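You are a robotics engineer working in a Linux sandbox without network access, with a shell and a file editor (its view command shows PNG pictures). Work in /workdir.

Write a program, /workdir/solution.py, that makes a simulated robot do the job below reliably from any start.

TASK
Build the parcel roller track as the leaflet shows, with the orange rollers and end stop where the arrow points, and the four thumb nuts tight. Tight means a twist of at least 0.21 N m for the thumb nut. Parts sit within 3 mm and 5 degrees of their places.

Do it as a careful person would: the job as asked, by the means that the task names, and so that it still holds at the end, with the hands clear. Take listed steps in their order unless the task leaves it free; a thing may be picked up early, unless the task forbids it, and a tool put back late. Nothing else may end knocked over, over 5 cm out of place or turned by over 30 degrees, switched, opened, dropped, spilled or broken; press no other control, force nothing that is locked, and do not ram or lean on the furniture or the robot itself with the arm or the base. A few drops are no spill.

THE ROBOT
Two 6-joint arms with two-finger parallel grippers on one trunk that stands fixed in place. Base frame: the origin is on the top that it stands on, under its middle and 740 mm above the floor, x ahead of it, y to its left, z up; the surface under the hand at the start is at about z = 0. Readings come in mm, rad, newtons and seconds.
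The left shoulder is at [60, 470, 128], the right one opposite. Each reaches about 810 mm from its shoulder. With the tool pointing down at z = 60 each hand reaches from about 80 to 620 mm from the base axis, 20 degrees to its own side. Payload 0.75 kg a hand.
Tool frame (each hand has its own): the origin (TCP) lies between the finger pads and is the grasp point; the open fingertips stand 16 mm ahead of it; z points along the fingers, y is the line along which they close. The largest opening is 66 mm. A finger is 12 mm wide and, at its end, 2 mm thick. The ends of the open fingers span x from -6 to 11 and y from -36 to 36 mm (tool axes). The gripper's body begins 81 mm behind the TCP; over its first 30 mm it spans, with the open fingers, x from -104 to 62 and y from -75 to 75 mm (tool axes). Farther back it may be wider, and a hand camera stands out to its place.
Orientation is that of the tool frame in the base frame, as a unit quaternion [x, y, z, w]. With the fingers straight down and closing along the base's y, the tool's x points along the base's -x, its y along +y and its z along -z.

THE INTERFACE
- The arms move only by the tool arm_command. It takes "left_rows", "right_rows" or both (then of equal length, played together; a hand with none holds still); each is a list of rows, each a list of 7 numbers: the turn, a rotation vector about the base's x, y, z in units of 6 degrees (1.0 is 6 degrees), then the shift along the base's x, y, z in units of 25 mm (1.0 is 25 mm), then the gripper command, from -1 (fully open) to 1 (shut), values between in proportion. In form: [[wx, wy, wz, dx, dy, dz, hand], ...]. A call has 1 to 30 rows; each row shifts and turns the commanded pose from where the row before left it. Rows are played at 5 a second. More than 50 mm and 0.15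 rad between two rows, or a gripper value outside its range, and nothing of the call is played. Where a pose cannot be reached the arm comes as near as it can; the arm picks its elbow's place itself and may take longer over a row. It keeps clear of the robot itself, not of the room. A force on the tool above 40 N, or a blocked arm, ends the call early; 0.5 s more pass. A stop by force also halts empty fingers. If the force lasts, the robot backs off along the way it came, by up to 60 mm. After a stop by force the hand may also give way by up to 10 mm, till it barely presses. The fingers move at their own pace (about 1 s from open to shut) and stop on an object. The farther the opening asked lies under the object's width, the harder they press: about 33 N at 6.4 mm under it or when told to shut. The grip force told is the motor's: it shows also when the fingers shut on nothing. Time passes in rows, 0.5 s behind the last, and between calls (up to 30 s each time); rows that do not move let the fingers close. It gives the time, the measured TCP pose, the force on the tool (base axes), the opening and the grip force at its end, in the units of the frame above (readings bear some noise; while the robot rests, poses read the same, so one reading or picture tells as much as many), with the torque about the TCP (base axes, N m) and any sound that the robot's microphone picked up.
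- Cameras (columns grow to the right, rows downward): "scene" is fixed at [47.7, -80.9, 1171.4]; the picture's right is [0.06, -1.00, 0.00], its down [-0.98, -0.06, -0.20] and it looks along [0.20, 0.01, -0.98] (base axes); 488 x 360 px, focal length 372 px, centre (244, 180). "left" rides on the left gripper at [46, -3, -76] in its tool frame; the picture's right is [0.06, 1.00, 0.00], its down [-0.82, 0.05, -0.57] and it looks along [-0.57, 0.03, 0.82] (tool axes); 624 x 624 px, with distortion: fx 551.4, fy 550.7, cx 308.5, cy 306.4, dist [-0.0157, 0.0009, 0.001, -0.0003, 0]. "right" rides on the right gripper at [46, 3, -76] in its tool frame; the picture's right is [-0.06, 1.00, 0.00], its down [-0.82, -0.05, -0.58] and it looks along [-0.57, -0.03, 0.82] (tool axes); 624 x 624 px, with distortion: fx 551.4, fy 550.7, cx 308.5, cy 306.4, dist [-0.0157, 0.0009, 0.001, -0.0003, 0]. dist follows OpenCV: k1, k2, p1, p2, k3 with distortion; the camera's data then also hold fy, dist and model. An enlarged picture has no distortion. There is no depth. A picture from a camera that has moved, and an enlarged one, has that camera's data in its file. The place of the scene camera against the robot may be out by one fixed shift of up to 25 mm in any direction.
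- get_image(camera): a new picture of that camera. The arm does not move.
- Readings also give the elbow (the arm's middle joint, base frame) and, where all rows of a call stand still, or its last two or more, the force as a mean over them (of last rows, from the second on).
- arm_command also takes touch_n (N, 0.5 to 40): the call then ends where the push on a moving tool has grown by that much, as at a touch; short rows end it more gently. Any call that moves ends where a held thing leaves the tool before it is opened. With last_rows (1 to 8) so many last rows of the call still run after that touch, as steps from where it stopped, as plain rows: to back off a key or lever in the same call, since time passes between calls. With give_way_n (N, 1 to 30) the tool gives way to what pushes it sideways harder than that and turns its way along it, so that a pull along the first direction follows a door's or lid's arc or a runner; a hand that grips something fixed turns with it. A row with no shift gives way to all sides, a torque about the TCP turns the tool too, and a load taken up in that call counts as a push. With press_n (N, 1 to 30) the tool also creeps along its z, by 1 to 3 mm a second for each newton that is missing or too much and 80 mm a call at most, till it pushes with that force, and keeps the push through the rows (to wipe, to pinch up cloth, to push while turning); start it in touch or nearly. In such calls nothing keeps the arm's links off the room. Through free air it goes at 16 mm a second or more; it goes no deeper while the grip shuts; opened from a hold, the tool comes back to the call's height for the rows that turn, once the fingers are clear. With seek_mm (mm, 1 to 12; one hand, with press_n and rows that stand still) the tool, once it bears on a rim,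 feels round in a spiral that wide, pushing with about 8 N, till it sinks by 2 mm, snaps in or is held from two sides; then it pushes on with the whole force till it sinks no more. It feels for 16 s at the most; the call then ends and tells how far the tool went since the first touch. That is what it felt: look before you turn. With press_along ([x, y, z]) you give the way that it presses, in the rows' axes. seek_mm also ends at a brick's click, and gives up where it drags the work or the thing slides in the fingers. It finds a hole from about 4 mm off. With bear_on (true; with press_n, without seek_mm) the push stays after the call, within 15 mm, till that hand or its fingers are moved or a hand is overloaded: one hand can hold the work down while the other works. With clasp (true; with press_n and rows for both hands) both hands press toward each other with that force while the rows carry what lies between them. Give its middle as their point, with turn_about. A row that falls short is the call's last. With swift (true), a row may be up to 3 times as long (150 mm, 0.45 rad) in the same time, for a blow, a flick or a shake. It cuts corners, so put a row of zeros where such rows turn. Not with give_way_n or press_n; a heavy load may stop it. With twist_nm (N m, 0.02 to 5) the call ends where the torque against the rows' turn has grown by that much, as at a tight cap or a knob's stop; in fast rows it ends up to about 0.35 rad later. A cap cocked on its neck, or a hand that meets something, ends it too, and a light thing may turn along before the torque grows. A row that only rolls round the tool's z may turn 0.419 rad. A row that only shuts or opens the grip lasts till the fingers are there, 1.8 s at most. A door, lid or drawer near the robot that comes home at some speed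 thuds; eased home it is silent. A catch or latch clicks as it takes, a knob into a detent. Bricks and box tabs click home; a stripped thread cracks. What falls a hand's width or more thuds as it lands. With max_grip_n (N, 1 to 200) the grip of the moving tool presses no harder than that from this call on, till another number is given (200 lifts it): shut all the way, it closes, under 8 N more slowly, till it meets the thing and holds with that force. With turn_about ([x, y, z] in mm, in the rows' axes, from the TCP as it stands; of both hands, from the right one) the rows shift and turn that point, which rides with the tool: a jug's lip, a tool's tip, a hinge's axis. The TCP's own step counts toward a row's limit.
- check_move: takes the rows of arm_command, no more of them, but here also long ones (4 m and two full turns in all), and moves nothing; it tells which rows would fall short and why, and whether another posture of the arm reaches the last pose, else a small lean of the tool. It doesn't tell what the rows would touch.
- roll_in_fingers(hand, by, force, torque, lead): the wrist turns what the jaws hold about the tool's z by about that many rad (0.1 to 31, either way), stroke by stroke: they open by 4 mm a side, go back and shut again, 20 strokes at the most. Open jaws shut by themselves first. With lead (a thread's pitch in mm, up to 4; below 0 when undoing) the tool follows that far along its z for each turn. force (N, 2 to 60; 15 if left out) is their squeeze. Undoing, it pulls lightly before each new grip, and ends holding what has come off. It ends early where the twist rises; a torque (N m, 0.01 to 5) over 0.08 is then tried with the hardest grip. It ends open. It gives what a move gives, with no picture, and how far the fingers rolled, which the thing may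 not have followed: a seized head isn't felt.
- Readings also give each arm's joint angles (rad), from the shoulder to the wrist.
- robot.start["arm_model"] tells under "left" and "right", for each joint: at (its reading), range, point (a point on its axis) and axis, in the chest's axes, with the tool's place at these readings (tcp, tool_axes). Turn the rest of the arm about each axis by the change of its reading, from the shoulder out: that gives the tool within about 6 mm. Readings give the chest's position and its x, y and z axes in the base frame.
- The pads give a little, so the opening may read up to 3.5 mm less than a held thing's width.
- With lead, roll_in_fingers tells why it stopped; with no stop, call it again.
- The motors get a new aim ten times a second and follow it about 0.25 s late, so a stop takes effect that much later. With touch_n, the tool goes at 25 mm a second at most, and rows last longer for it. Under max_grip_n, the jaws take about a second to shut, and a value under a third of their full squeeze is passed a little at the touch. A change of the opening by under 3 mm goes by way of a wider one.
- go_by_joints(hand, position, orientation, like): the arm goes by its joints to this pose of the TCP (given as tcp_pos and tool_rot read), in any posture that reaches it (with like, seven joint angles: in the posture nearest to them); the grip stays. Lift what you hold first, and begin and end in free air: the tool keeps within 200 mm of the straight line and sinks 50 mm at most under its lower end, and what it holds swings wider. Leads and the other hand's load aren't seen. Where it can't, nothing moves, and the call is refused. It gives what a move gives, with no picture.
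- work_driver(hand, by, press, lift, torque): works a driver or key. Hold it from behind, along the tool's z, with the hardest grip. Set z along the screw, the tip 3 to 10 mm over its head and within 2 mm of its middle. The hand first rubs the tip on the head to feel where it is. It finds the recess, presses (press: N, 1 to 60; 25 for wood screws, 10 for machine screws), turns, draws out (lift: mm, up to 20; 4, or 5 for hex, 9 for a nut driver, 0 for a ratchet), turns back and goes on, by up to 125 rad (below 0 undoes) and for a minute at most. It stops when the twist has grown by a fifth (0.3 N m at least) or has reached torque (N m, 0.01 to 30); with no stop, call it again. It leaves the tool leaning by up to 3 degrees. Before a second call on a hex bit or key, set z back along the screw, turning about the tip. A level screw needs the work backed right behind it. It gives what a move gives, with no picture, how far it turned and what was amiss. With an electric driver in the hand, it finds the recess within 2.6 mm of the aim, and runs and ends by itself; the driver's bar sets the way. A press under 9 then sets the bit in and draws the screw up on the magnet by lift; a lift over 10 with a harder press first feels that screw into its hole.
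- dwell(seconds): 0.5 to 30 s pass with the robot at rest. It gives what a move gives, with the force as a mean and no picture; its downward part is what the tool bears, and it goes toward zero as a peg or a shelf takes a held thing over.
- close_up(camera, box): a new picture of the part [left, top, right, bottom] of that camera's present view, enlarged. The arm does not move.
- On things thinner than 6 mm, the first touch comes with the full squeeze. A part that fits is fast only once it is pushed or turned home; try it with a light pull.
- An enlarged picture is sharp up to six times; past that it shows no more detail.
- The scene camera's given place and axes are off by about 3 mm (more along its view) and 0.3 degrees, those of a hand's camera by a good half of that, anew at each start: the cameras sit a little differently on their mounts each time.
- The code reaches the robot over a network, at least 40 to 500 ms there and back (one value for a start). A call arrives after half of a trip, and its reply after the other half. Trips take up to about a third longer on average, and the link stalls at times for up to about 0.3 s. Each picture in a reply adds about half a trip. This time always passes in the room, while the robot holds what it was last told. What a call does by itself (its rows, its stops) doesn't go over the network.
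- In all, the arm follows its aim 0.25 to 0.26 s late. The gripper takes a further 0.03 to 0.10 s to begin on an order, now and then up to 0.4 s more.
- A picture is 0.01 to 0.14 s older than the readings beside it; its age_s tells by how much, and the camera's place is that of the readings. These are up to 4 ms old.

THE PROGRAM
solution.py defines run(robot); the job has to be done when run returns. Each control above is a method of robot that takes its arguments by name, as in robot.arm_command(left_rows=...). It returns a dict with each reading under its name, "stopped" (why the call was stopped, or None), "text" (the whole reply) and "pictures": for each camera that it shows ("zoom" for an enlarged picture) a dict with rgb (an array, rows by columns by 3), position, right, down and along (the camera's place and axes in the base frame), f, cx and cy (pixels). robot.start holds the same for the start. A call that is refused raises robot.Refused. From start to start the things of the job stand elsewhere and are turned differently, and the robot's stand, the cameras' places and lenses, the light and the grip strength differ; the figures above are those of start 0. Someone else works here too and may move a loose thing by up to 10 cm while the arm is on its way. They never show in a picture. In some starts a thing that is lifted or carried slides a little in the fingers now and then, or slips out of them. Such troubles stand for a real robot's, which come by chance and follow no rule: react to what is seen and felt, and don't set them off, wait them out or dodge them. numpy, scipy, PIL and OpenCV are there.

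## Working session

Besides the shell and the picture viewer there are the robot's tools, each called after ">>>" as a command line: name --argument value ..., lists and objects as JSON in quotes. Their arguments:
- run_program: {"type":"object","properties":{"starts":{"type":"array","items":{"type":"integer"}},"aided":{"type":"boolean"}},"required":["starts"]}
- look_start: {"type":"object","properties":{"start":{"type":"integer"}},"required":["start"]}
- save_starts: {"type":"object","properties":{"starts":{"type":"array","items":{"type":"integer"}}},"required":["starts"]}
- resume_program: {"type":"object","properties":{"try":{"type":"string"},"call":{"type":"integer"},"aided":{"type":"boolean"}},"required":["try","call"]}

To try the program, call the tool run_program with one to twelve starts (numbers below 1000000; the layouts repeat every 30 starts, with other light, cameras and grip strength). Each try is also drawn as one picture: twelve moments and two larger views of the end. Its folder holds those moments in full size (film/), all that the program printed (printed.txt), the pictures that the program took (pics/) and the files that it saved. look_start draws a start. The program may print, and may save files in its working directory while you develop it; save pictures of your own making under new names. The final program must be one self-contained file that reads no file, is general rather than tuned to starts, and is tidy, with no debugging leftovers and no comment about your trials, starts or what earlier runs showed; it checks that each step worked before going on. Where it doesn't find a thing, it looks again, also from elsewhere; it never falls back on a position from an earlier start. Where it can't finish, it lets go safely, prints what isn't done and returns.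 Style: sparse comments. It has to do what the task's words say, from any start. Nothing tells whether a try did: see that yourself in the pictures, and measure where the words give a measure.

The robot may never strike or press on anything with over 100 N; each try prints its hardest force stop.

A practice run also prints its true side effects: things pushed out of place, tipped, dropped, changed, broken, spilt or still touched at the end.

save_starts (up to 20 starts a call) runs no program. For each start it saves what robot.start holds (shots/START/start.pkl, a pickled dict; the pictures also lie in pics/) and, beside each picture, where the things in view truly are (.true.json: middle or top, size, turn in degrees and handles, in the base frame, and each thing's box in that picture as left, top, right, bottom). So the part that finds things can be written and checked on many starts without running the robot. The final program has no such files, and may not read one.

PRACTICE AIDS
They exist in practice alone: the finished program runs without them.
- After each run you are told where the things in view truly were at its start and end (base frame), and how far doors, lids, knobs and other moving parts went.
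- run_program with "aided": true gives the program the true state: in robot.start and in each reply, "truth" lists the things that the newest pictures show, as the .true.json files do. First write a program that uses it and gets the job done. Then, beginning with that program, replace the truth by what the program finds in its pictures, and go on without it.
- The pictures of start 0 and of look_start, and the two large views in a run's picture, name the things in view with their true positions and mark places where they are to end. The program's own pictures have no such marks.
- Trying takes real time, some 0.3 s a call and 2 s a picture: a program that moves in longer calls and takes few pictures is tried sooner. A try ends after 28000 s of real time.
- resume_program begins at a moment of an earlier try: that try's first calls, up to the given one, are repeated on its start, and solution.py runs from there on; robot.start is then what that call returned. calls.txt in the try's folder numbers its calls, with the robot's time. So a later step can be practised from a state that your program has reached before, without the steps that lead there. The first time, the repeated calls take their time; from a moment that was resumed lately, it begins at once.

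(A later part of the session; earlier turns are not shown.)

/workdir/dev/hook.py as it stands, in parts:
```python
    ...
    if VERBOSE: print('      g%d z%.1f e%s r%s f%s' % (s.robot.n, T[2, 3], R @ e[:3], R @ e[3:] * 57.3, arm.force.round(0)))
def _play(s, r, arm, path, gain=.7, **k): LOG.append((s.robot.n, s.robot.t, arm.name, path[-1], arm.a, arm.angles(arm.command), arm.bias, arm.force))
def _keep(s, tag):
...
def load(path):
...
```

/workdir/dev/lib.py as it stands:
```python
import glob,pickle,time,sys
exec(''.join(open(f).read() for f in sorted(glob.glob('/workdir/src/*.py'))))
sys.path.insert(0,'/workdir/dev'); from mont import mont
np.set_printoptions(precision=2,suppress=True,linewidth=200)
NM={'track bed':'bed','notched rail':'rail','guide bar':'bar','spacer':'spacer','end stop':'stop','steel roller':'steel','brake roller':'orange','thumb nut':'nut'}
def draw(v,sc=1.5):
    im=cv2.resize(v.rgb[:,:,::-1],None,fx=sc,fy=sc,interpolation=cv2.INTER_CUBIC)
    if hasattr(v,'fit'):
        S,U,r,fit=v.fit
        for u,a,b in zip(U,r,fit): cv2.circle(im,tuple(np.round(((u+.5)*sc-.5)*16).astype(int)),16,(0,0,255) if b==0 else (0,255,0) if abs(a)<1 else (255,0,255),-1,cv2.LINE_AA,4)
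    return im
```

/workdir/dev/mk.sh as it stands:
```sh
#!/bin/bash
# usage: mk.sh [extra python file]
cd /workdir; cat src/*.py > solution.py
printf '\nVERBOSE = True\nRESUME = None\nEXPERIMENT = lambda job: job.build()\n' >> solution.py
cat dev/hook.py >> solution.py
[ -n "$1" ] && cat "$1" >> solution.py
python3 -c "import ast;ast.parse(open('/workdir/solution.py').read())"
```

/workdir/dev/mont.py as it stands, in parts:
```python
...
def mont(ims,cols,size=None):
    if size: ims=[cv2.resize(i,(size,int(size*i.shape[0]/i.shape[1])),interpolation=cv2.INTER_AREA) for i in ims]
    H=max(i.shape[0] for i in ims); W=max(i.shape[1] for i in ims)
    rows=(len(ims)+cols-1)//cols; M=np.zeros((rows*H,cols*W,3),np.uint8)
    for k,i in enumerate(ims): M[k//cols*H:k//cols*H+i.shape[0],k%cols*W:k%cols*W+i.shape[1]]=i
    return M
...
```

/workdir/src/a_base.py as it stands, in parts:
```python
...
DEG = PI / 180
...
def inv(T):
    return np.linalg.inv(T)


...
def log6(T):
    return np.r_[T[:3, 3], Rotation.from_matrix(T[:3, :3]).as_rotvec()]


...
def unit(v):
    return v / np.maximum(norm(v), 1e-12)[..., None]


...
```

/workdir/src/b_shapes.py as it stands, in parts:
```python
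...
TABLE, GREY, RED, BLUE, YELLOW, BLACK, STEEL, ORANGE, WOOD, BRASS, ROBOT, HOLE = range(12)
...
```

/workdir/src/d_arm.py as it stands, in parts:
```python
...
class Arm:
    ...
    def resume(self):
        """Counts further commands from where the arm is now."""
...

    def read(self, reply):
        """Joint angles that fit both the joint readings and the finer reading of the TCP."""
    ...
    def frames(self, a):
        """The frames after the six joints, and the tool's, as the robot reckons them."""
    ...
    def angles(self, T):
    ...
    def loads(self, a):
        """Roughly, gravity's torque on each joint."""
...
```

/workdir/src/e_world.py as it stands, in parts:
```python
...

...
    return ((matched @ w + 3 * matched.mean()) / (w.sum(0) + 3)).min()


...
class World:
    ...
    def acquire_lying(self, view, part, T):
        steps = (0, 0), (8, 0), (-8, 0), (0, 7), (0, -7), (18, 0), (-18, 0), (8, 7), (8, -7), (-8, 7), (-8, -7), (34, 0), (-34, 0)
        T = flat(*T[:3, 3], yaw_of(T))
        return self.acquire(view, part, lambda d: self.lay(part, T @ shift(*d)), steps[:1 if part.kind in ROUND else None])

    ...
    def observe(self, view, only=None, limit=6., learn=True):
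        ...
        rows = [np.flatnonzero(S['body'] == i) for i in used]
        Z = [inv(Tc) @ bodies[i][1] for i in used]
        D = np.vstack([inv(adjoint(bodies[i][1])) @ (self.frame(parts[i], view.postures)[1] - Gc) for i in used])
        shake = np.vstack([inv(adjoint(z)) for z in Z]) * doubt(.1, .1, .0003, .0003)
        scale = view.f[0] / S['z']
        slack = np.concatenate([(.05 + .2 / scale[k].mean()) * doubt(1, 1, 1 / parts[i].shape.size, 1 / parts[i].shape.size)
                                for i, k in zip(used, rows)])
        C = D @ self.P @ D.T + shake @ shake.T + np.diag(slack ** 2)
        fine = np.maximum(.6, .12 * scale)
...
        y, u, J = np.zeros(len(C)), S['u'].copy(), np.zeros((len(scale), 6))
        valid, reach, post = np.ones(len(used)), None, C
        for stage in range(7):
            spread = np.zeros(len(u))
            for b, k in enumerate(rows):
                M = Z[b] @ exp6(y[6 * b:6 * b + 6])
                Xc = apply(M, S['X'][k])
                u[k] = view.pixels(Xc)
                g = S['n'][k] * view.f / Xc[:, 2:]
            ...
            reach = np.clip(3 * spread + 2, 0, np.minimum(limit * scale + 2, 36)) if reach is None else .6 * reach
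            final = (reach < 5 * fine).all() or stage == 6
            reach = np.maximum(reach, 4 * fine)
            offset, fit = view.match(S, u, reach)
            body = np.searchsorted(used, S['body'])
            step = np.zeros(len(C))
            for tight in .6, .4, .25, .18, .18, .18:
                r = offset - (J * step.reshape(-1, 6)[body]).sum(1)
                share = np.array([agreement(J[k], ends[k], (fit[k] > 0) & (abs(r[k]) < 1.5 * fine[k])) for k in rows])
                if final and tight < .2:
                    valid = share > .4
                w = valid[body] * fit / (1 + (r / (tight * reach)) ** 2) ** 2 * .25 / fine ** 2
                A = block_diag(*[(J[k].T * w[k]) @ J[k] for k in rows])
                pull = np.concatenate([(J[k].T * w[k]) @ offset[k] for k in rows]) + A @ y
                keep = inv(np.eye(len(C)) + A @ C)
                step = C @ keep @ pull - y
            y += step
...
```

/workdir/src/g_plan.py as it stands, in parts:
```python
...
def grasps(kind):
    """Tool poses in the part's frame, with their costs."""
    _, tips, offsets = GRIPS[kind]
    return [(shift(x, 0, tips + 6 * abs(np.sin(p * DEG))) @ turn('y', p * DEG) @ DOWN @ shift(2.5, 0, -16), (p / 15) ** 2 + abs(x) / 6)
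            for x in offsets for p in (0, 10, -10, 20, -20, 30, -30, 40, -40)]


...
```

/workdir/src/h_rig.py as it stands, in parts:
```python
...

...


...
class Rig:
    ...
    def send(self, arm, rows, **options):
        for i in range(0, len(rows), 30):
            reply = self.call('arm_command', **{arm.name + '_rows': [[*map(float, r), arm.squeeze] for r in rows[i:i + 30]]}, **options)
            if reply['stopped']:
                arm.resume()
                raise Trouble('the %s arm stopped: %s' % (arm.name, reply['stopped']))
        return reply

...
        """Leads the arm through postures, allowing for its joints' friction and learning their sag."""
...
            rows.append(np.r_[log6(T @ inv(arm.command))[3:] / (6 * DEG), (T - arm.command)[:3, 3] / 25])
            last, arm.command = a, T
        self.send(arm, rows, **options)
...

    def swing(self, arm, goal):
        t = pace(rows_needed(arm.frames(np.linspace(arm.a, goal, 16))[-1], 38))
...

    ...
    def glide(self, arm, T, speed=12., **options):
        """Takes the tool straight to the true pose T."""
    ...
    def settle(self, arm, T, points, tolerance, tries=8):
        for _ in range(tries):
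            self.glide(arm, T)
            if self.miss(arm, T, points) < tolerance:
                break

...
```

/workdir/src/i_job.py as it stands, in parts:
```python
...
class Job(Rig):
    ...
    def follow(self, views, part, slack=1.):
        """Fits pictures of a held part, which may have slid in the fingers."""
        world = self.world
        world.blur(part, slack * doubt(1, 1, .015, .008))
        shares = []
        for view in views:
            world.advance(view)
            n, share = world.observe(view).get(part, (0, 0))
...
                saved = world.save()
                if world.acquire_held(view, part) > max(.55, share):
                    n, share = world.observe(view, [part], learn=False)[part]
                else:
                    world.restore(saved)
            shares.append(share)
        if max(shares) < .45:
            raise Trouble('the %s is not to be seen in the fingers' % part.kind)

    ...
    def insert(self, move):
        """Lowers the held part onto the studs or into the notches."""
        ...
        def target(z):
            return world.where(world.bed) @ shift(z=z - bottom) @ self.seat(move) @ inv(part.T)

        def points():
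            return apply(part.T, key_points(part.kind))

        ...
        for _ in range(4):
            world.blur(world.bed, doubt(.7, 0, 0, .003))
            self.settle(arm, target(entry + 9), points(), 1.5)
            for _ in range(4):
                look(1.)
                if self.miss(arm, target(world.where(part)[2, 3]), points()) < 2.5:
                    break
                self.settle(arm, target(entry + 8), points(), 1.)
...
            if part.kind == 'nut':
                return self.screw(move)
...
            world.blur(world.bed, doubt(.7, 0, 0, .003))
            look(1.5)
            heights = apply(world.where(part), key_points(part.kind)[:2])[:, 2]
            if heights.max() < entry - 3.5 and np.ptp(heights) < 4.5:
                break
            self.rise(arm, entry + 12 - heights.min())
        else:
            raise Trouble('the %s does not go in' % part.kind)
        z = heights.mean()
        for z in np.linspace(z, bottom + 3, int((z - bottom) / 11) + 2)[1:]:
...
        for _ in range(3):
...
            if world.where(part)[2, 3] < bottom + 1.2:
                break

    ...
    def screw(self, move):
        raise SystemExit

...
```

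```bash
cd /workdir; cat > dev/m7.py <<'E'
exec(open('dev/lib.py').read())
np.set_printoptions(precision=1,suppress=True,linewidth=220)
for r in ('019_start0','019_start3'):
    O=pickle.load(open('runs/'+r+'/x.pkl','rb'))
    for name in ('left','right'):
        S=[o for o in O if o[0]==name]; L=np.array([o[2] for o in S]); F=np.array([(o[3]-o[4])/2*[1,1,-1,1,1,1] for o in S])*1e3; B=np.array([(o[3]+o[4])/2 for o in S])*1e3
        print(r,name,len(S),'F mean',F.mean(0),'sd',F.std(0))
        print('  load2',L[:,1],'\n  F2',F[:,1],'\n  B2',B[:,1],'\n  load3',L[:,2],'\n  F3',F[:,2],'\n  B3',B[:,2])
E
python3 dev/m7.py
```

```text
019_start0 left 11 F mean [ 1.6 11.6  9.2  3.8  4.1  2. ] sd [1.3 2.4 1.2 1.1 1.3 2.2]
  load2 [2.2 3.3 3.7 4.5 5.2 5.3 6.6 6.9 7.5 8.4 7.8] 
  F2 [ 6.6 11.   9.7  9.7  9.7 11.3 12.6 13.8 14.8 14.6 13.5] 
  B2 [  9.3  10.1   6.9   6.9  -7.9  -4.2  -0.7  -3.1 -13.4 -12.7  -3. ] 
  load3 [4.  3.9 3.9 3.8 3.8 3.9 3.8 3.8 3.9 3.9 4.1] 
  F3 [ 9.9 11.1  9.3  7.6  8.8 10.5  8.9 10.6  9.5  7.   8.5] 
  B3 [ -7.   -9.7 -11.8 -13.3  -2.3  -2.6 -15.8 -11.4   1.7  -3.2 -19. ]
019_start0 right 13 F mean [ 1.2 13.   8.4  4.3  4.8  2.4] sd [1.7 3.4 1.8 0.9 1.5 1.9]
  load2 [3.6 2.7 4.  5.  6.  5.2 5.8 6.6 7.8 7.3 8.9 9.4 9.6] 
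  F2 [ 8.5  8.8  9.6 11.  12.3 11.  12.6 11.8 16.9 14.1 15.1 18.7 19.2] 
  B2 [  4.3   7.5   6.2   2.2  -2.8   3.7  -7.1  -3.5  -5.9  -5.6  -5.  -10.7 -26.4] 
  load3 [3.6 4.  3.7 3.7 3.7 3.9 3.9 3.9 3.9 4.  4.1 4.  4. ] 
  F3 [ 8.1  8.7  7.   7.8  8.1  7.1  9.   5.6 11.6  6.9  6.8 12.3  9.6] 
  B3 [  3.7  -2.3  -1.9  -1.5  -2.2  -8.5  -0.6  -6.9  -8.   -9.5 -18.1 -11.8  17. ]
019_start3 left 11 F mean [ 0.9 10.9  9.3  4.4  4.1  2.2] sd [1.2 2.4 1.9 0.9 1.4 0.9]
  load2 [2.2 3.3 3.7 4.5 5.2 5.3 6.6 6.9 7.5 8.4 7.8] 
  F2 [ 7.9  9.5  7.1 10.2  9.6 11.  10.3 11.8 14.3 12.6 15.3] 
  B2 [ 10.2   2.4   4.7   4.7  -5.9  -3.2  -3.2  -3.1 -10.2 -11.1  -4.6] 
  load3 [4.  3.9 3.9 3.8 3.8 3.9 3.8 3.8 3.9 3.9 4.1] 
  F3 [11.7 11.5  8.4 10.1  9.3  9.2  6.9  9.4  9.   5.4 11.9] 
  B3 [ -7.   -3.3  -5.4 -11.8  -1.7  -1.8  -8.2  -7.2  -0.1  -4.5 -14.5]
019_start3 right 13 F mean [-0.2 12.5  8.4  5.1  5.3  0.9] sd [1.5 3.2 1.4 1.  1.7 2. ]
  load2 [3.6 2.7 4.  5.  6.  5.2 5.8 6.6 7.8 7.3 8.9 9.4 9.6] 
  F2 [ 7.   8.2 10.9 12.2 12.5  9.  10.  13.8 14.3 14.  15.9 18.1 16.2] 
  B2 [  2.5   4.1   2.6   2.3  -2.1   2.4  -0.7  -0.8  -6.7  -4.1  -8.3  -5.6 -11.6] 
  load3 [3.6 4.  3.7 3.7 3.7 3.9 3.9 3.9 3.9 4.  4.1 4.  4. ] 
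  F3 [ 6.3  7.8  9.   8.7  8.5  6.9  7.2  9.4  8.3  8.8  8.4 12.3  8.1] 
  B3 [  2.9  -4.3  -7.8  -6.8  -7.9  -7.   -6.8 -14.4  -7.4  -8.2 -13.7 -18.9  -8.7]
```

```bash
cd /workdir; python3 - <<'E'
import re
def sub(path, old, new, count=1):
    s=open(path).read(); assert s.count(old)>=1, (path, old); open(path,'w').write(s.replace(old,new,count))
sub('src/h_rig.py','''# How far each joint trails its command through friction, at the least.
FRICTION = np.array([.002, .007, .003, .0022, .0022, .002])
''','''# How far each joint trails its command through friction, and how far it sags: at no load, and for each N m of load.
FRICTION = np.array([[1.6, 4.2, 8.5, 4.4, 4.5, 2.2], [0, 1.3, 0, 0, 0, 0]]) / 1000
DROOP = np.array([[0, 12, -7, 0, 0, 0], [0, -2.4, 0, 0, 0, 0]]) / 1000
''')
sub('src/h_rig.py','''    def play(self, arm, path, gain=.7, **options):
        """Leads the arm through postures, allowing for its joints' friction and learning their sag."""
        rows, last = [], arm.a
        for a in path:
            arm.friction = np.clip(arm.friction + (a - last) / .0004, -1, 1)
            T = arm.frames(a + arm.bias + FRICTION * arm.friction)[-1]
            rows.append(np.r_[log6(T @ inv(arm.command))[3:] / (6 * DEG), (T - arm.command)[:3, 3] / 25])
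            last, arm.command = a, T
        self.send(arm, rows, **options)
        arm.bias = arm.bias + gain * np.clip(last - arm.a, -.03, .03)
''','''    def play(self, arm, path, gain=.45, **options):
        """Leads the arm through postures, allowing for its joints' friction and learning their sag."""
        rows, last, sliding = [], arm.a, np.zeros(6)
        for a, load in zip(path, abs(arm.loads(path))):
            sliding = np.clip(sliding + (a - last) / .001, -1, 1)
            lead = DROOP + FRICTION * sliding
            T = arm.frames(a + arm.bias + lead[0] + lead[1] * load)[-1]
            rows.append(np.r_[log6(T @ inv(arm.command))[3:] / (6 * DEG), (T - arm.command)[:3, 3] / 25])
            last, arm.command = a, T
        self.send(arm, rows, **options)
        arm.bias = arm.bias + gain * np.clip(last - arm.a, -.02, .02) * (abs(sliding) == 1)
''')
sub('src/h_rig.py',"self.play(arm, arm.a + t[:, None] * (goal - arm.a))","self.play(arm, arm.a + t[:, None] * (goal - arm.a), .6)")
sub('src/d_arm.py',"self.command, self.bias, self.friction = self.frames(self.a)[-1], np.zeros(6), np.zeros(6)","self.command, self.bias = self.frames(self.a)[-1], np.zeros(6)")
sub('dev/hook.py',"arm.angles(arm.command), arm.friction, arm.force","arm.angles(arm.command), arm.bias, arm.force")
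sub('src/e_world.py','''def agreement(J, matched):
    """The share of edge points that match, along or across the part, whichever is worse."""
    w = unit(J[:, :3])[:, :2] ** 2
''','''def agreement(J, ends, matched):
    """The share of edge points that match: along the part, across it or at its ends, whichever is worst."""
    w = unit(J[:, :3])[:, [0, 1, 0]] ** 2
    w[:, 2] *= ends
''')
sub('src/e_world.py',"share = np.array([agreement(J[k], (fit","share = np.array([agreement(J[k], ends[k], (fit")
sub('src/e_world.py',"        fine = np.maximum(.6, .12 * scale)\n","        fine = np.maximum(.6, .12 * scale)\n        ends = (abs(S['X'][:, 0]) > 135) & (S['inner'] != GREY) & (S['inner'] != STEEL)\n")
sub('src/e_world.py',"(8, 7), (8, -7), (-8, 7), (-8, -7)\n","(8, 7), (8, -7), (-8, 7), (-8, -7), (34, 0), (-34, 0)\n")
sub('src/g_plan.py',"(p / 15) ** 2 + abs(x) / 30)","(p / 15) ** 2 + abs(x) / 6)")
sub('src/i_job.py','''            if view is views[0] and share < .55:''','''            if share < .55 and (n >= 25 or view is views[0]):''')
sub('src/i_job.py','''            self.settle(arm, target(entry + 5), points(), .8, 3)
            self.settle(arm, target(entry + 2), points(), .45)
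            if part.kind == 'nut':
                return self.screw(move)
            for z in entry - 2, entry - 7:
                self.glide(arm, target(z), 4, gain=.5)
''','''            self.settle(arm, target(entry + 5.5), points(), 1.2, 3)
            self.settle(arm, target(entry + 2.5), points(), .8, 6)
            if part.kind == 'nut':
                return self.screw(move)
            self.glide(arm, target(entry - 7), 3, gain=.2)
''')
sub('src/i_job.py',"self.glide(arm, target(z), 5, gain=.5)","self.glide(arm, target(z), 5, gain=.3)")
sub('src/i_job.py',"self.glide(arm, target(bottom + .3), 4, gain=.5)","self.glide(arm, target(bottom + .3), 4, gain=.3)")
E
dev/mk.sh
```

```text
(no output)
```

>>> run_program --starts '[0]' --aided true

```text
start 0: the program ran to its end; ended at 878 s after 678 calls; force stops 0; side effects: track nut0 is still touched; picture: runs/020_start0/film.png
truly, at the start (base frame, mm): track bed middle [218.0, 5.0, 39.0], turned 80.0 degrees; notched rail middle [306.0, 244.0, 15.0], turned 179.0 degrees; guide bar middle [355.0, 298.0, 8.0], turned 4.0 degrees; spacer middle [356.0, 67.0, 6.0], turned -172.0 degrees; notched rail middle [329.0, -208.0, 15.0], turned -7.0 degrees; guide bar middle [381.0, -270.0, 8.0], turned 0.0 degrees; spacer middle [486.0, -307.0, 6.0], turned -76.0 degrees; end stop middle [464.0, 29.0, 12.0], turned 14.0 degrees; steel roller middle [257.0, 400.0, 24.0], turned 0.0 degrees; steel roller middle [257.0, -380.0, 24.0], turned 0.0 degrees; steel roller middle [369.0, 400.0, 24.0], turned 0.0 degrees; steel roller middle [371.0, -380.0, 24.0], turned 0.0 degrees; steel roller middle [425.0, 400.0, 24.0], turned 0.0 degrees; brake roller middle [315.0, 400.0, 24.0],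 turned 0.0 degrees; brake roller middle [313.0, -380.0, 24.0], turned 0.0 degrees; thumb nut middle [493.0, 162.0, 8.0], turned -48.0 degrees
truly, at the end (base frame, mm): track bed middle [218.0, 5.0, 39.0], turned 80.0 degrees; notched rail middle [159.0, 17.0, 26.0], turned 80.0 degrees; guide bar middle [159.0, 17.0, 49.0], turned -100.0 degrees; notched rail middle [277.0, -6.0, 26.0], turned 80.0 degrees; guide bar middle [277.0, -5.0, 49.0], turned 80.0 degrees; end stop middle [244.0, 145.0, 69.0], turned 80.0 degrees; steel roller middle [218.0, 5.0, 33.0], turned 79.0 degrees; steel roller middle [206.0, -65.0, 33.0], turned -101.0 degrees; steel roller middle [224.0, 40.0, 33.0], turned 79.0 degrees; steel roller middle [199.0, -101.0, 33.0], turned -100.0 degrees; steel roller middle [213.0, -30.0, 33.0], turned 79.0 degrees; brake roller middle [239.0, 111.0, 33.0], turned 79.0 degrees; brake roller middle [231.0, 77.0, 33.0], turned -101.0 degrees; thumb nut middle [184.0, 155.0, 89.0], turned -58.0 degrees; thumb nut middle [397.0, 158.0, 8.0], turned -150.0 degrees; thumb nut middle [354.0, -93.0, 8.0], turned -161.0 degrees
0.  1. -2.]
   v654 r sh0.53 bed(218.8 3.0 79.87) spacer 73:0.64 off[-0.5  -0.07  0.04 -0.09 -0.64  0.  ] low:ora0.16 ora0.27 ste0.49 ste0.24 ste0.36
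== nut call 654 t 847 lost ['bed']
  pick nut left at [494. 159.] cost 3.3 tilt 0 -> [142.  60.  68.]
      g656 z76.0 e[-1.12 -0.26  0.08] r[ 0.04 -0.08  0.04] f[-4.  3. -0.]
   v657 l sh0.41 bed(218.8 3.0 79.87) nut 65:0.60 low:
      g659 z39.0 e[-1.61  0.69 -2.91] r[-0.06  0.13 -0.03] f[ 1. -1.  2.]
      g660 z39.0 e[ 0.11  0.42 -1.29] r[ 0.03  0.05 -0.03] f[-6.  4.  0.]
      g661 z25.0 e[ 0.45  0.29 -1.16] r[-0.05 -0.01  0.01] f[ 0. -1.  1.]
      g662 z19.0 e[-0.06  0.37  0.65] r[-0.04  0.01  0.01] f[ 1. -0.  1.]
      g664 z83.8 e[ 0.07 -0.19 -0.77] r[ 0.05  0.17 -0.06] f[ 0. -1. -3.]
   v665 l sh0.46 bed(218.8 3.0 79.87) nut 79:0.64 slid[ 1.39  0.13  0.27 -0.44  0.03 -0.01] sd[0.7  0.51 0.52 1.1  0.96 0.22] low:
      g669 z112.8 e[0.12 1.   0.1 ] r[-0.02 -0.21 -0.02] f[ 0. -1.  0.]
      g671 z105.8 e[-0.44 -1.24  0.26] r[-0.23  0.29  0.02] f[ 0. -1.  1.]
   v673 l sh0.69 bed(218.7 3.1 79.87) nut 73:0.48 slid[ 1.25  0.14  0.66 -0.53 -0.15 -0.01] sd[0.47 0.3  0.55 1.23 1.09 0.21] low:nut0.48
   v672 r sh0.55 bed(218.8 3.2 79.86) nut 58:0.46 slid[ 1.41  0.19  0.36 -0.07  0.09 -0.01] sd[0.23 0.23 0.19 0.68 0.55 0.21] low:nut0.46
      g674 z102.9 e[ 0.51  0.32 -0.14] r[-0.09 -0.25  0.12] f[ 2. -3. -0.]
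      g675 z99.9 e[-1.42  0.95 -0.37] r[-0.06  0.3   0.08] f[-0. -0.  0.]
      g676 z99.9 e[ 0.34  1.09 -0.52] r[ 0.28 -0.14 -0.  ] f[-0.  2. -2.]
      g677 z99.9 e[-0.99 -1.01  0.57] r[-0.11  0.26 -0.19] f[-0.  1. -2.]
      g678 z99.9 e[ 0.19  0.12 -0.38] r[-0.16 -0.12 -0.25] f[ 1. -4. -1.]
Traceback (most recent call last):
  File "solution.py", line 1779, in run
    JOB = Job(Proxy(robot)); JOB.survey(); JOB.build()
                                           ~~~~~~~~~^^
  File "solution.py", line 1690, in build
    self.step(kind, self.open_goals(kind))
    ~~~~~~~~~^^^^^^^^^^^^^^^^^^^^^^^^^^^^^
  File "solution.py", line 1726, in g
    r = f(s, *a, **k)
  File "solution.py", line 1680, in step
    self.place(self.move)
    ~~~~~~~~~~^^^^^^^^^^^
  File "solution.py", line 1621, in place
    self.insert(move)
    ~~~~~~~~~~~^^^^^^
  File "solution.py", line 1595, in insert
    return self.screw(move)
           ~~~~~~~~~~^^^^^^
  File "solution.py", line 1726, in g
    r = f(s, *a, **k)
  File "solution.py", line 1655, in screw
    raise SystemExit
SystemExit

END call 678 t 877.9 cpu 91.916388513
```

View /workdir/runs/020_start0/film.png

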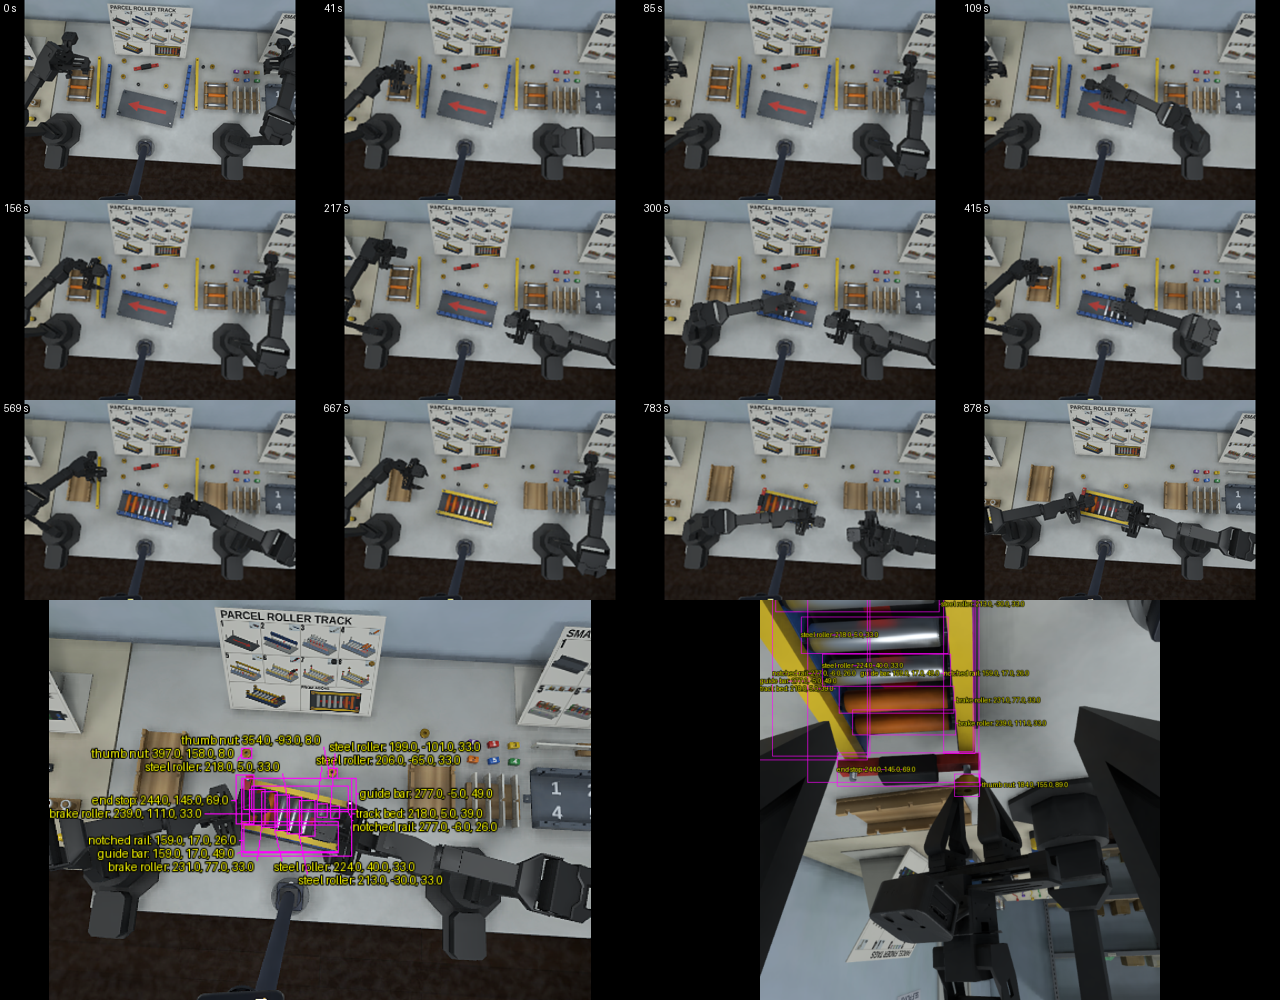

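```bash
cd /workdir; grep -E "^==|pick|Trying|doubt|stopped|off\[" runs/020_start0/printed.txt | cut -c1-190
```

```text
== rail call 41 t 85 lost []
  pick rail right at [ 329. -211.] cost 2.7 tilt 0 -> [  0. -60.  10.]
   v101 r sh0.84 bed(218.7 3.3 79.91) rail 235:0.85 off[-0.84  0.34  0.25 -0.   -0.13  0.05] low:
== rail call 101 t 151 lost []
  pick rail left at [306. 241.] cost 2.6 tilt 0 -> [ 0. 60. 10.]
   v146 l sh0.72 bed(218.9 3.1 79.91) rail 248:0.54 off[-0.66 -0.4   0.16  0.   -0.06 -0.16] low:
== steel call 146 t 209 lost []
  pick steel left at [426. 398.] cost 2.8 tilt 0 -> [-36.   0.  33.]
   v190 l sh0.59 bed(218.9 3.4 79.92) steel 118:0.81 off[-0.34 -0.03  0.07 -0.   -0.04 -0.58] low:bed0.30
== steel call 190 t 260 lost []
  pick steel left at [258. 398.] cost 3.1 tilt 0 -> [ 0.  0. 33.]
   v220 l sh0.76 bed(219.0 3.1 79.93) steel 123:0.73 off[-0.92 -0.19  0.1   0.    0.03 -0.78] low:
== steel call 220 t 301 lost []
  pick steel right at [ 257. -383.] cost 3.0 tilt 0 -> [-72.   0.  33.]
   v267 r sh0.70 bed(219.0 3.2 79.98) steel 112:0.90 off[-0.62  0.08  0.06 -0.   -0.02 -0.45] low:bed0.10 ste0.41
== steel call 267 t 359 lost []
  pick steel right at [ 371. -383.] cost 3.1 tilt 0 -> [-108.    0.   33.]
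   v307 r sh0.61 bed(218.5 3.5 80.13) steel 117:0.93 off[-1.37 -0.25  0.14  0.    0.03 -0.03] low:bed0.05 rai0.48
== steel call 307 t 406 lost []
  pick steel left at [370. 398.] cost 3.0 tilt 0 -> [36.  0. 33.]
   v344 l sh0.57 bed(219.1 3.1 79.96) steel 122:0.81 off[-1.16 -0.42  0.07  0.    0.07 -0.18] low:rai0.13 ste0.48
== orange call 344 t 452 lost []
  pick orange right at [ 313. -383.] cost 4.4 tilt 10 -> [72.  0. 33.]
   v385 r sh0.59 bed(219.1 3.1 79.98) orange 117:0.90 off[-0.77  0.39 -0.1  -0.   -0.14 -0.66] low:rai0.14
== orange call 385 t 505 lost []
  pick orange left at [315. 398.] cost 3.0 tilt 0 -> [108.   0.  33.]
   v431 l sh0.77 bed(218.9 3.0 79.88) orange 122:0.92 off[ 0.19 -0.16  0.35 -0.   -0.09 -0.7 ] low:ste0.28
== bar call 431 t 559 lost []
  pick bar left at [356. 296.] cost 3.9 tilt 10 -> [ 0. 60. 40.]
   v467 l sh0.56 bed(218.8 3.1 79.88) bar 166:0.99 off[-0.25 -0.57  0.02  0.01  0.02  0.06] low:rai0.00 ste0.39 ste0.13 ste0.30 ste0.15 ste0.47
== bar call 467 t 608 lost []
  pick bar right at [ 381. -273.] cost 3.9 tilt 0 -> [  0. -60.  40.]
   v510 r sh0.77 bed(218.6 2.9 79.89) bar 152:0.97 off[ 0.13  0.21  0.17 -0.   -0.02 -0.03] low:rai0.00
== stop call 510 t 662 lost []
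  pick stop left at [465.  27.] cost 4.0 tilt 10 -> [142.   0.  56.]
   v542 l sh0.78 bed(218.8 2.9 79.83) stop 119:0.69 off[ 0.63  0.14 -0.   -0.02 -0.14  0.01] low:
== spacer call 542 t 703 lost []
  pick spacer right at [357.  65.] cost 5.1 tilt 20 -> [-142.  -60.   56.]
Trying again: the fingers missed the spacer
== spacer call 560 t 727 lost ['spacer']
  pick spacer left at [358.  81.] cost 5.2 tilt 20 -> [-142.   60.   56.]
   v604 l sh0.53 bed(219.1 3.4 79.86) spacer 75:0.60 off[-0.08 -0.33  0.04  0.03  0.66 -0.  ] low:
== spacer call 604 t 784 lost ['bed']
  pick spacer right at [ 486. -310.] cost 2.7 tilt 0 -> [-142.  -60.   56.]
Trying again: the spacer is not where it was
== spacer call 608 t 792 lost ['bed', 'spacer']
  pick spacer right at [ 423. -356.] cost 3.1 tilt 0 -> [-142.  -60.   56.]
   v654 r sh0.53 bed(218.8 3.0 79.87) spacer 73:0.64 off[-0.5  -0.07  0.04 -0.09 -0.64  0.  ] low:ora0.16 ora0.27 ste0.49 ste0.24 ste0.36
== nut call 654 t 847 lost ['bed']
  pick nut left at [494. 159.] cost 3.3 tilt 0 -> [142.  60.  68.]
```

```bash
cd /workdir; awk '/== spacer call 542/,/== spacer call 604/' runs/020_start0/printed.txt | cut -c1-200 | head -32; ls runs/020_start0/v05[4-6]*; cat > dev/show.py <<'E'
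import sys,glob,cv2
sys.path.insert(0,'/workdir/dev'); from mont import mont
d=sys.argv[1]; ims=[]
for n in sys.argv[3:]:
    f=glob.glob('/workdir/runs/%s/v%04d_*.jpg'%(d,int(n)))[0]; im=cv2.imread(f); cv2.putText(im,f[-10:-4],(5,20),0,.6,(0,255,255),2); ims.append(im)
cv2.imwrite('/workdir/view/a.png',mont(ims,int(sys.argv[2]),624))
E
python3 dev/show.py 020_start0 3 267 307 385 604 657 665
```

```text
== spacer call 542 t 703 lost []
  pick spacer right at [357.  65.] cost 5.1 tilt 20 -> [-142.  -60.   56.]
      g545 z75.7 e[1.35 1.89 2.49] r[ 0.76 -0.43  0.06] f[ 0. -0.  1.]
   v546 r sh0.58 bed(218.8 2.9 79.86) spacer 68:0.69 low:bed0.21
      g548 z36.2 e[-2.2  -2.79 -4.39] r[-0.14  0.39  0.14] f[ 0. -0.  2.]
      g549 z36.2 e[-0.02 -2.62 -2.24] r[-0.54  0.12  0.02] f[-4. -5. -0.]
      g550 z36.2 e[0.93 1.11 2.4 ] r[ 0.35 -0.03 -0.09] f[-1. -1. -0.]
      g551 z36.2 e[ 1.45 -0.14  1.29] r[ 0.   -0.14 -0.2 ] f[ 0. -1.  1.]
      g552 z36.2 e[-0.34 -1.79 -1.92] r[-0.41  0.14 -0.17] f[3. 2. 1.]
      g553 z36.2 e[0.51 1.2  0.44] r[ 0.36 -0.16  0.06] f[-1. -1. -2.]
      g554 z24.7 e[-1.32 -1.11 -1.76] r[-0.29  0.22  0.17] f[0. 0. 1.]
      g555 z18.7 e[-0.99 -1.14 -0.75] r[-0.31  0.23  0.2 ] f[1. 0. 1.]
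      g556 z18.7 e[1.41 0.94 2.55] r[ 0.17 -0.21 -0.18] f[-1. -2. -1.]
      g557 z18.7 e[-0.17 -0.09 -1.25] r[ 0.17  0.08 -0.21] f[1. 1. 7.]
Trying again: the fingers missed the spacer
      g560 z77.8 e[ 1.14 -0.76 -0.15] r[-0.43  0.04  0.01] f[-0.  1. -3.]
== spacer call 560 t 727 lost ['spacer']
   v564 l sh0.61 bed(218.6 3.0 79.81)  low:bed0.19 rai0.37 nut0.26
  pick spacer left at [358.  81.] cost 5.2 tilt 20 -> [-142.   60.   56.]
      g566 z75.7 e[-1.28  1.57 -2.36] r[-0.02  0.5  -0.07] f[-0. -1.  2.]
   v567 l sh0.77 bed(218.6 3.0 79.82) spacer 70:0.71 low:
      g569 z36.2 e[ 0.03  2.55 -0.47] r[0.16 0.23 0.1 ] f[1. 0. 2.]
      g570 z36.2 e[1.24 1.48 0.19] r[ 0.04 -0.06  0.04] f[-3.  3.  0.]
      g571 z36.2 e[1.42 0.81 0.31] r[-0.01 -0.13 -0.04] f[-3.  3.  0.]
      g572 z36.2 e[ 0.98  1.04 -0.01] r[ 0.04 -0.06 -0.05] f[ 3. -2. -0.]
      g573 z24.7 e[-0.58  0.51  0.81] r[0.13 0.13 0.17] f[ 0. -1.  1.]
      g574 z18.7 e[-0.39  0.05  0.33] r[0.11 0.14 0.1 ] f[ 1. -1.  2.]
      g576 z83.2 e[-0.45  0.39  0.31] r[-0.08 -0.15 -0.43] f[ 0.  0. -2.]
   v577 l sh0.75 bed(218.6 3.0 79.81) spacer 57:0.89 slid[ 0.5   0.91  1.1   0.05  0.83 -0.1 ] sd[0.57 0.29 0.47 1.12 0.77 0.19] low:
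      g581 z111.6 e[ 0.29 -0.07 -0.45] r[-0.49 -0.05  0.09] f[ 0. -1.  1.]
      g583 z104.6 e[ 0.41 -0.62 -0.95] r[-0.09  0.    0.18] f[0. 0. 1.]
   v585 l sh0.51 bed(219.0 3.2 79.86) spacer 59:0.81 slid[ 0.72  0.86  0.85 -0.12  0.52 -0.1 ] sd[0.63 0.29 0.47 0.95 0.7  0.23] low:
runs/020_start0/v0542_l.jpg
runs/020_start0/v0546_r.jpg
runs/020_start0/v0564_l.jpg
runs/020_start0/v0567_l.jpg
```

View /workdir/view/a.png

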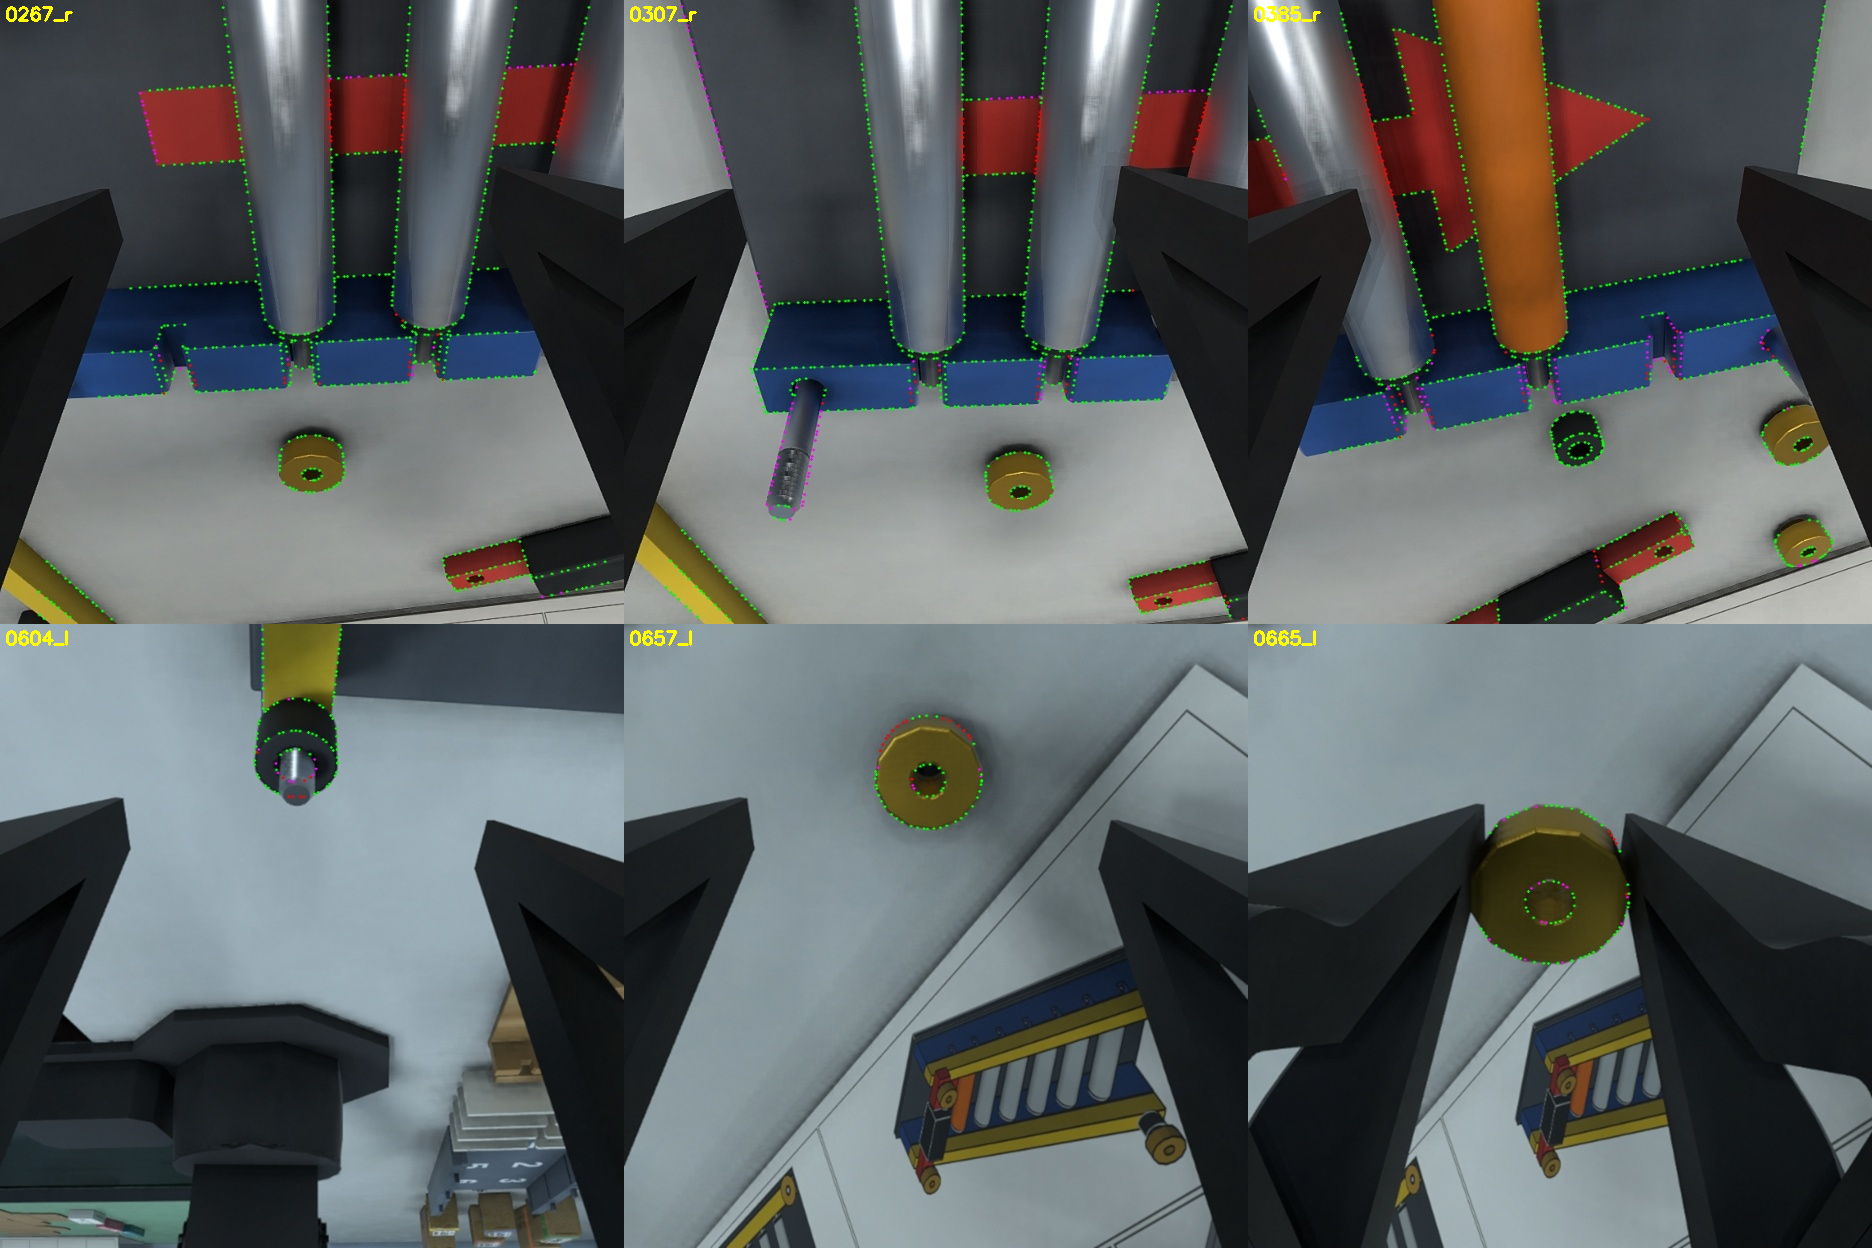

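```bash
cd /workdir; cat > dev/x6.py <<'E'

def run(robot):
    def shot(n):
        for c in ('right',): cv2.imwrite('q%d.jpg' % n, np.asarray(robot.get_image(camera=c)['pictures'][c]['rgb'], np.uint8)[:, :, ::-1])
    shot(0)
    r = robot.arm_command(right_rows=[[0, 0, 0, 0, 0, 0, .4]]); print(r['right_grip_width']); shot(1)
    r = robot.arm_command(right_rows=[[0, 0, 0, 0, 0, 0, 1]]); print(r['right_grip_width']); shot(2)
E
dev/mk.sh dev/x6.py
```

```text
(no output)
```

>>> resume_program --try "020_start0" --call 557 --aided true

```text
start 0: the program ran to its end; ended at 725 s after 5 calls; force stops 0; side effects: none; picture: runs/021_start0/film.png
truly, at the start (base frame, mm): track bed middle [218.0, 5.0, 39.0], turned 80.0 degrees; notched rail middle [306.0, 244.0, 15.0], turned 179.0 degrees; guide bar middle [355.0, 298.0, 8.0], turned 4.0 degrees; spacer middle [356.0, 67.0, 6.0], turned -172.0 degrees; notched rail middle [329.0, -208.0, 15.0], turned -7.0 degrees; guide bar middle [381.0, -270.0, 8.0], turned 0.0 degrees; spacer middle [486.0, -307.0, 6.0], turned -76.0 degrees; end stop middle [464.0, 29.0, 12.0], turned 14.0 degrees; steel roller middle [257.0, 400.0, 24.0], turned 0.0 degrees; steel roller middle [257.0, -380.0, 24.0], turned 0.0 degrees; steel roller middle [369.0, 400.0, 24.0], turned 0.0 degrees; steel roller middle [371.0, -380.0, 24.0], turned 0.0 degrees; steel roller middle [425.0, 400.0, 24.0], turned 0.0 degrees; brake roller middle [315.0, 400.0, 24.0], turned 0.0 degrees; brake roller middle [313.0, -380.0, 24.0], turned 0.0 degrees; thumb nut middle [493.0, 162.0, 8.0], turned -48.0 degrees
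truly, at the end (base frame, mm): track bed middle [218.0, 5.0, 39.0], turned 80.0 degrees; notched rail middle [159.0, 17.0, 26.0], turned 80.0 degrees; guide bar middle [159.0, 17.0, 49.0], turned -100.0 degrees; spacer middle [359.0, 81.0, 6.0], turned 121.0 degrees; notched rail middle [277.0, -6.0, 26.0], turned 80.0 degrees; guide bar middle [277.0, -5.0, 49.0], turned 80.0 degrees; spacer middle [486.0, -307.0, 6.0], turned -76.0 degrees; end stop middle [244.0, 145.0, 69.0], turned 80.0 degrees; steel roller middle [218.0, 5.0, 33.0], turned 79.0 degrees; steel roller middle [207.0, -65.0, 33.0], turned -101.0 degrees; steel roller middle [224.0, 40.0, 33.0], turned 79.0 degrees; steel roller middle [199.0, -101.0, 33.0], turned -100.0 degrees; steel roller middle [213.0, -30.0, 33.0], turned 79.0 degrees; brake roller middle [238.0, 111.0, 33.0], turned 79.0 degrees; brake roller middle [232.0, 77.0, 33.0], turned -101.0 degrees; thumb nut middle [493.0, 162.0, 8.0], turned -48.0 degrees
20.5
0.0
```

```bash
cd /workdir; d=$(ls -d runs/021*); python3 - <<E
import sys,cv2; sys.path.insert(0,'dev'); from mont import mont
cv2.imwrite('view/a.png',mont([cv2.imread('runs/020_start0/v0546_r.jpg')]+[cv2.imread('$d/q%d.jpg'%i) for i in range(3)],4,460))
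E
```

```text
(no output)
```

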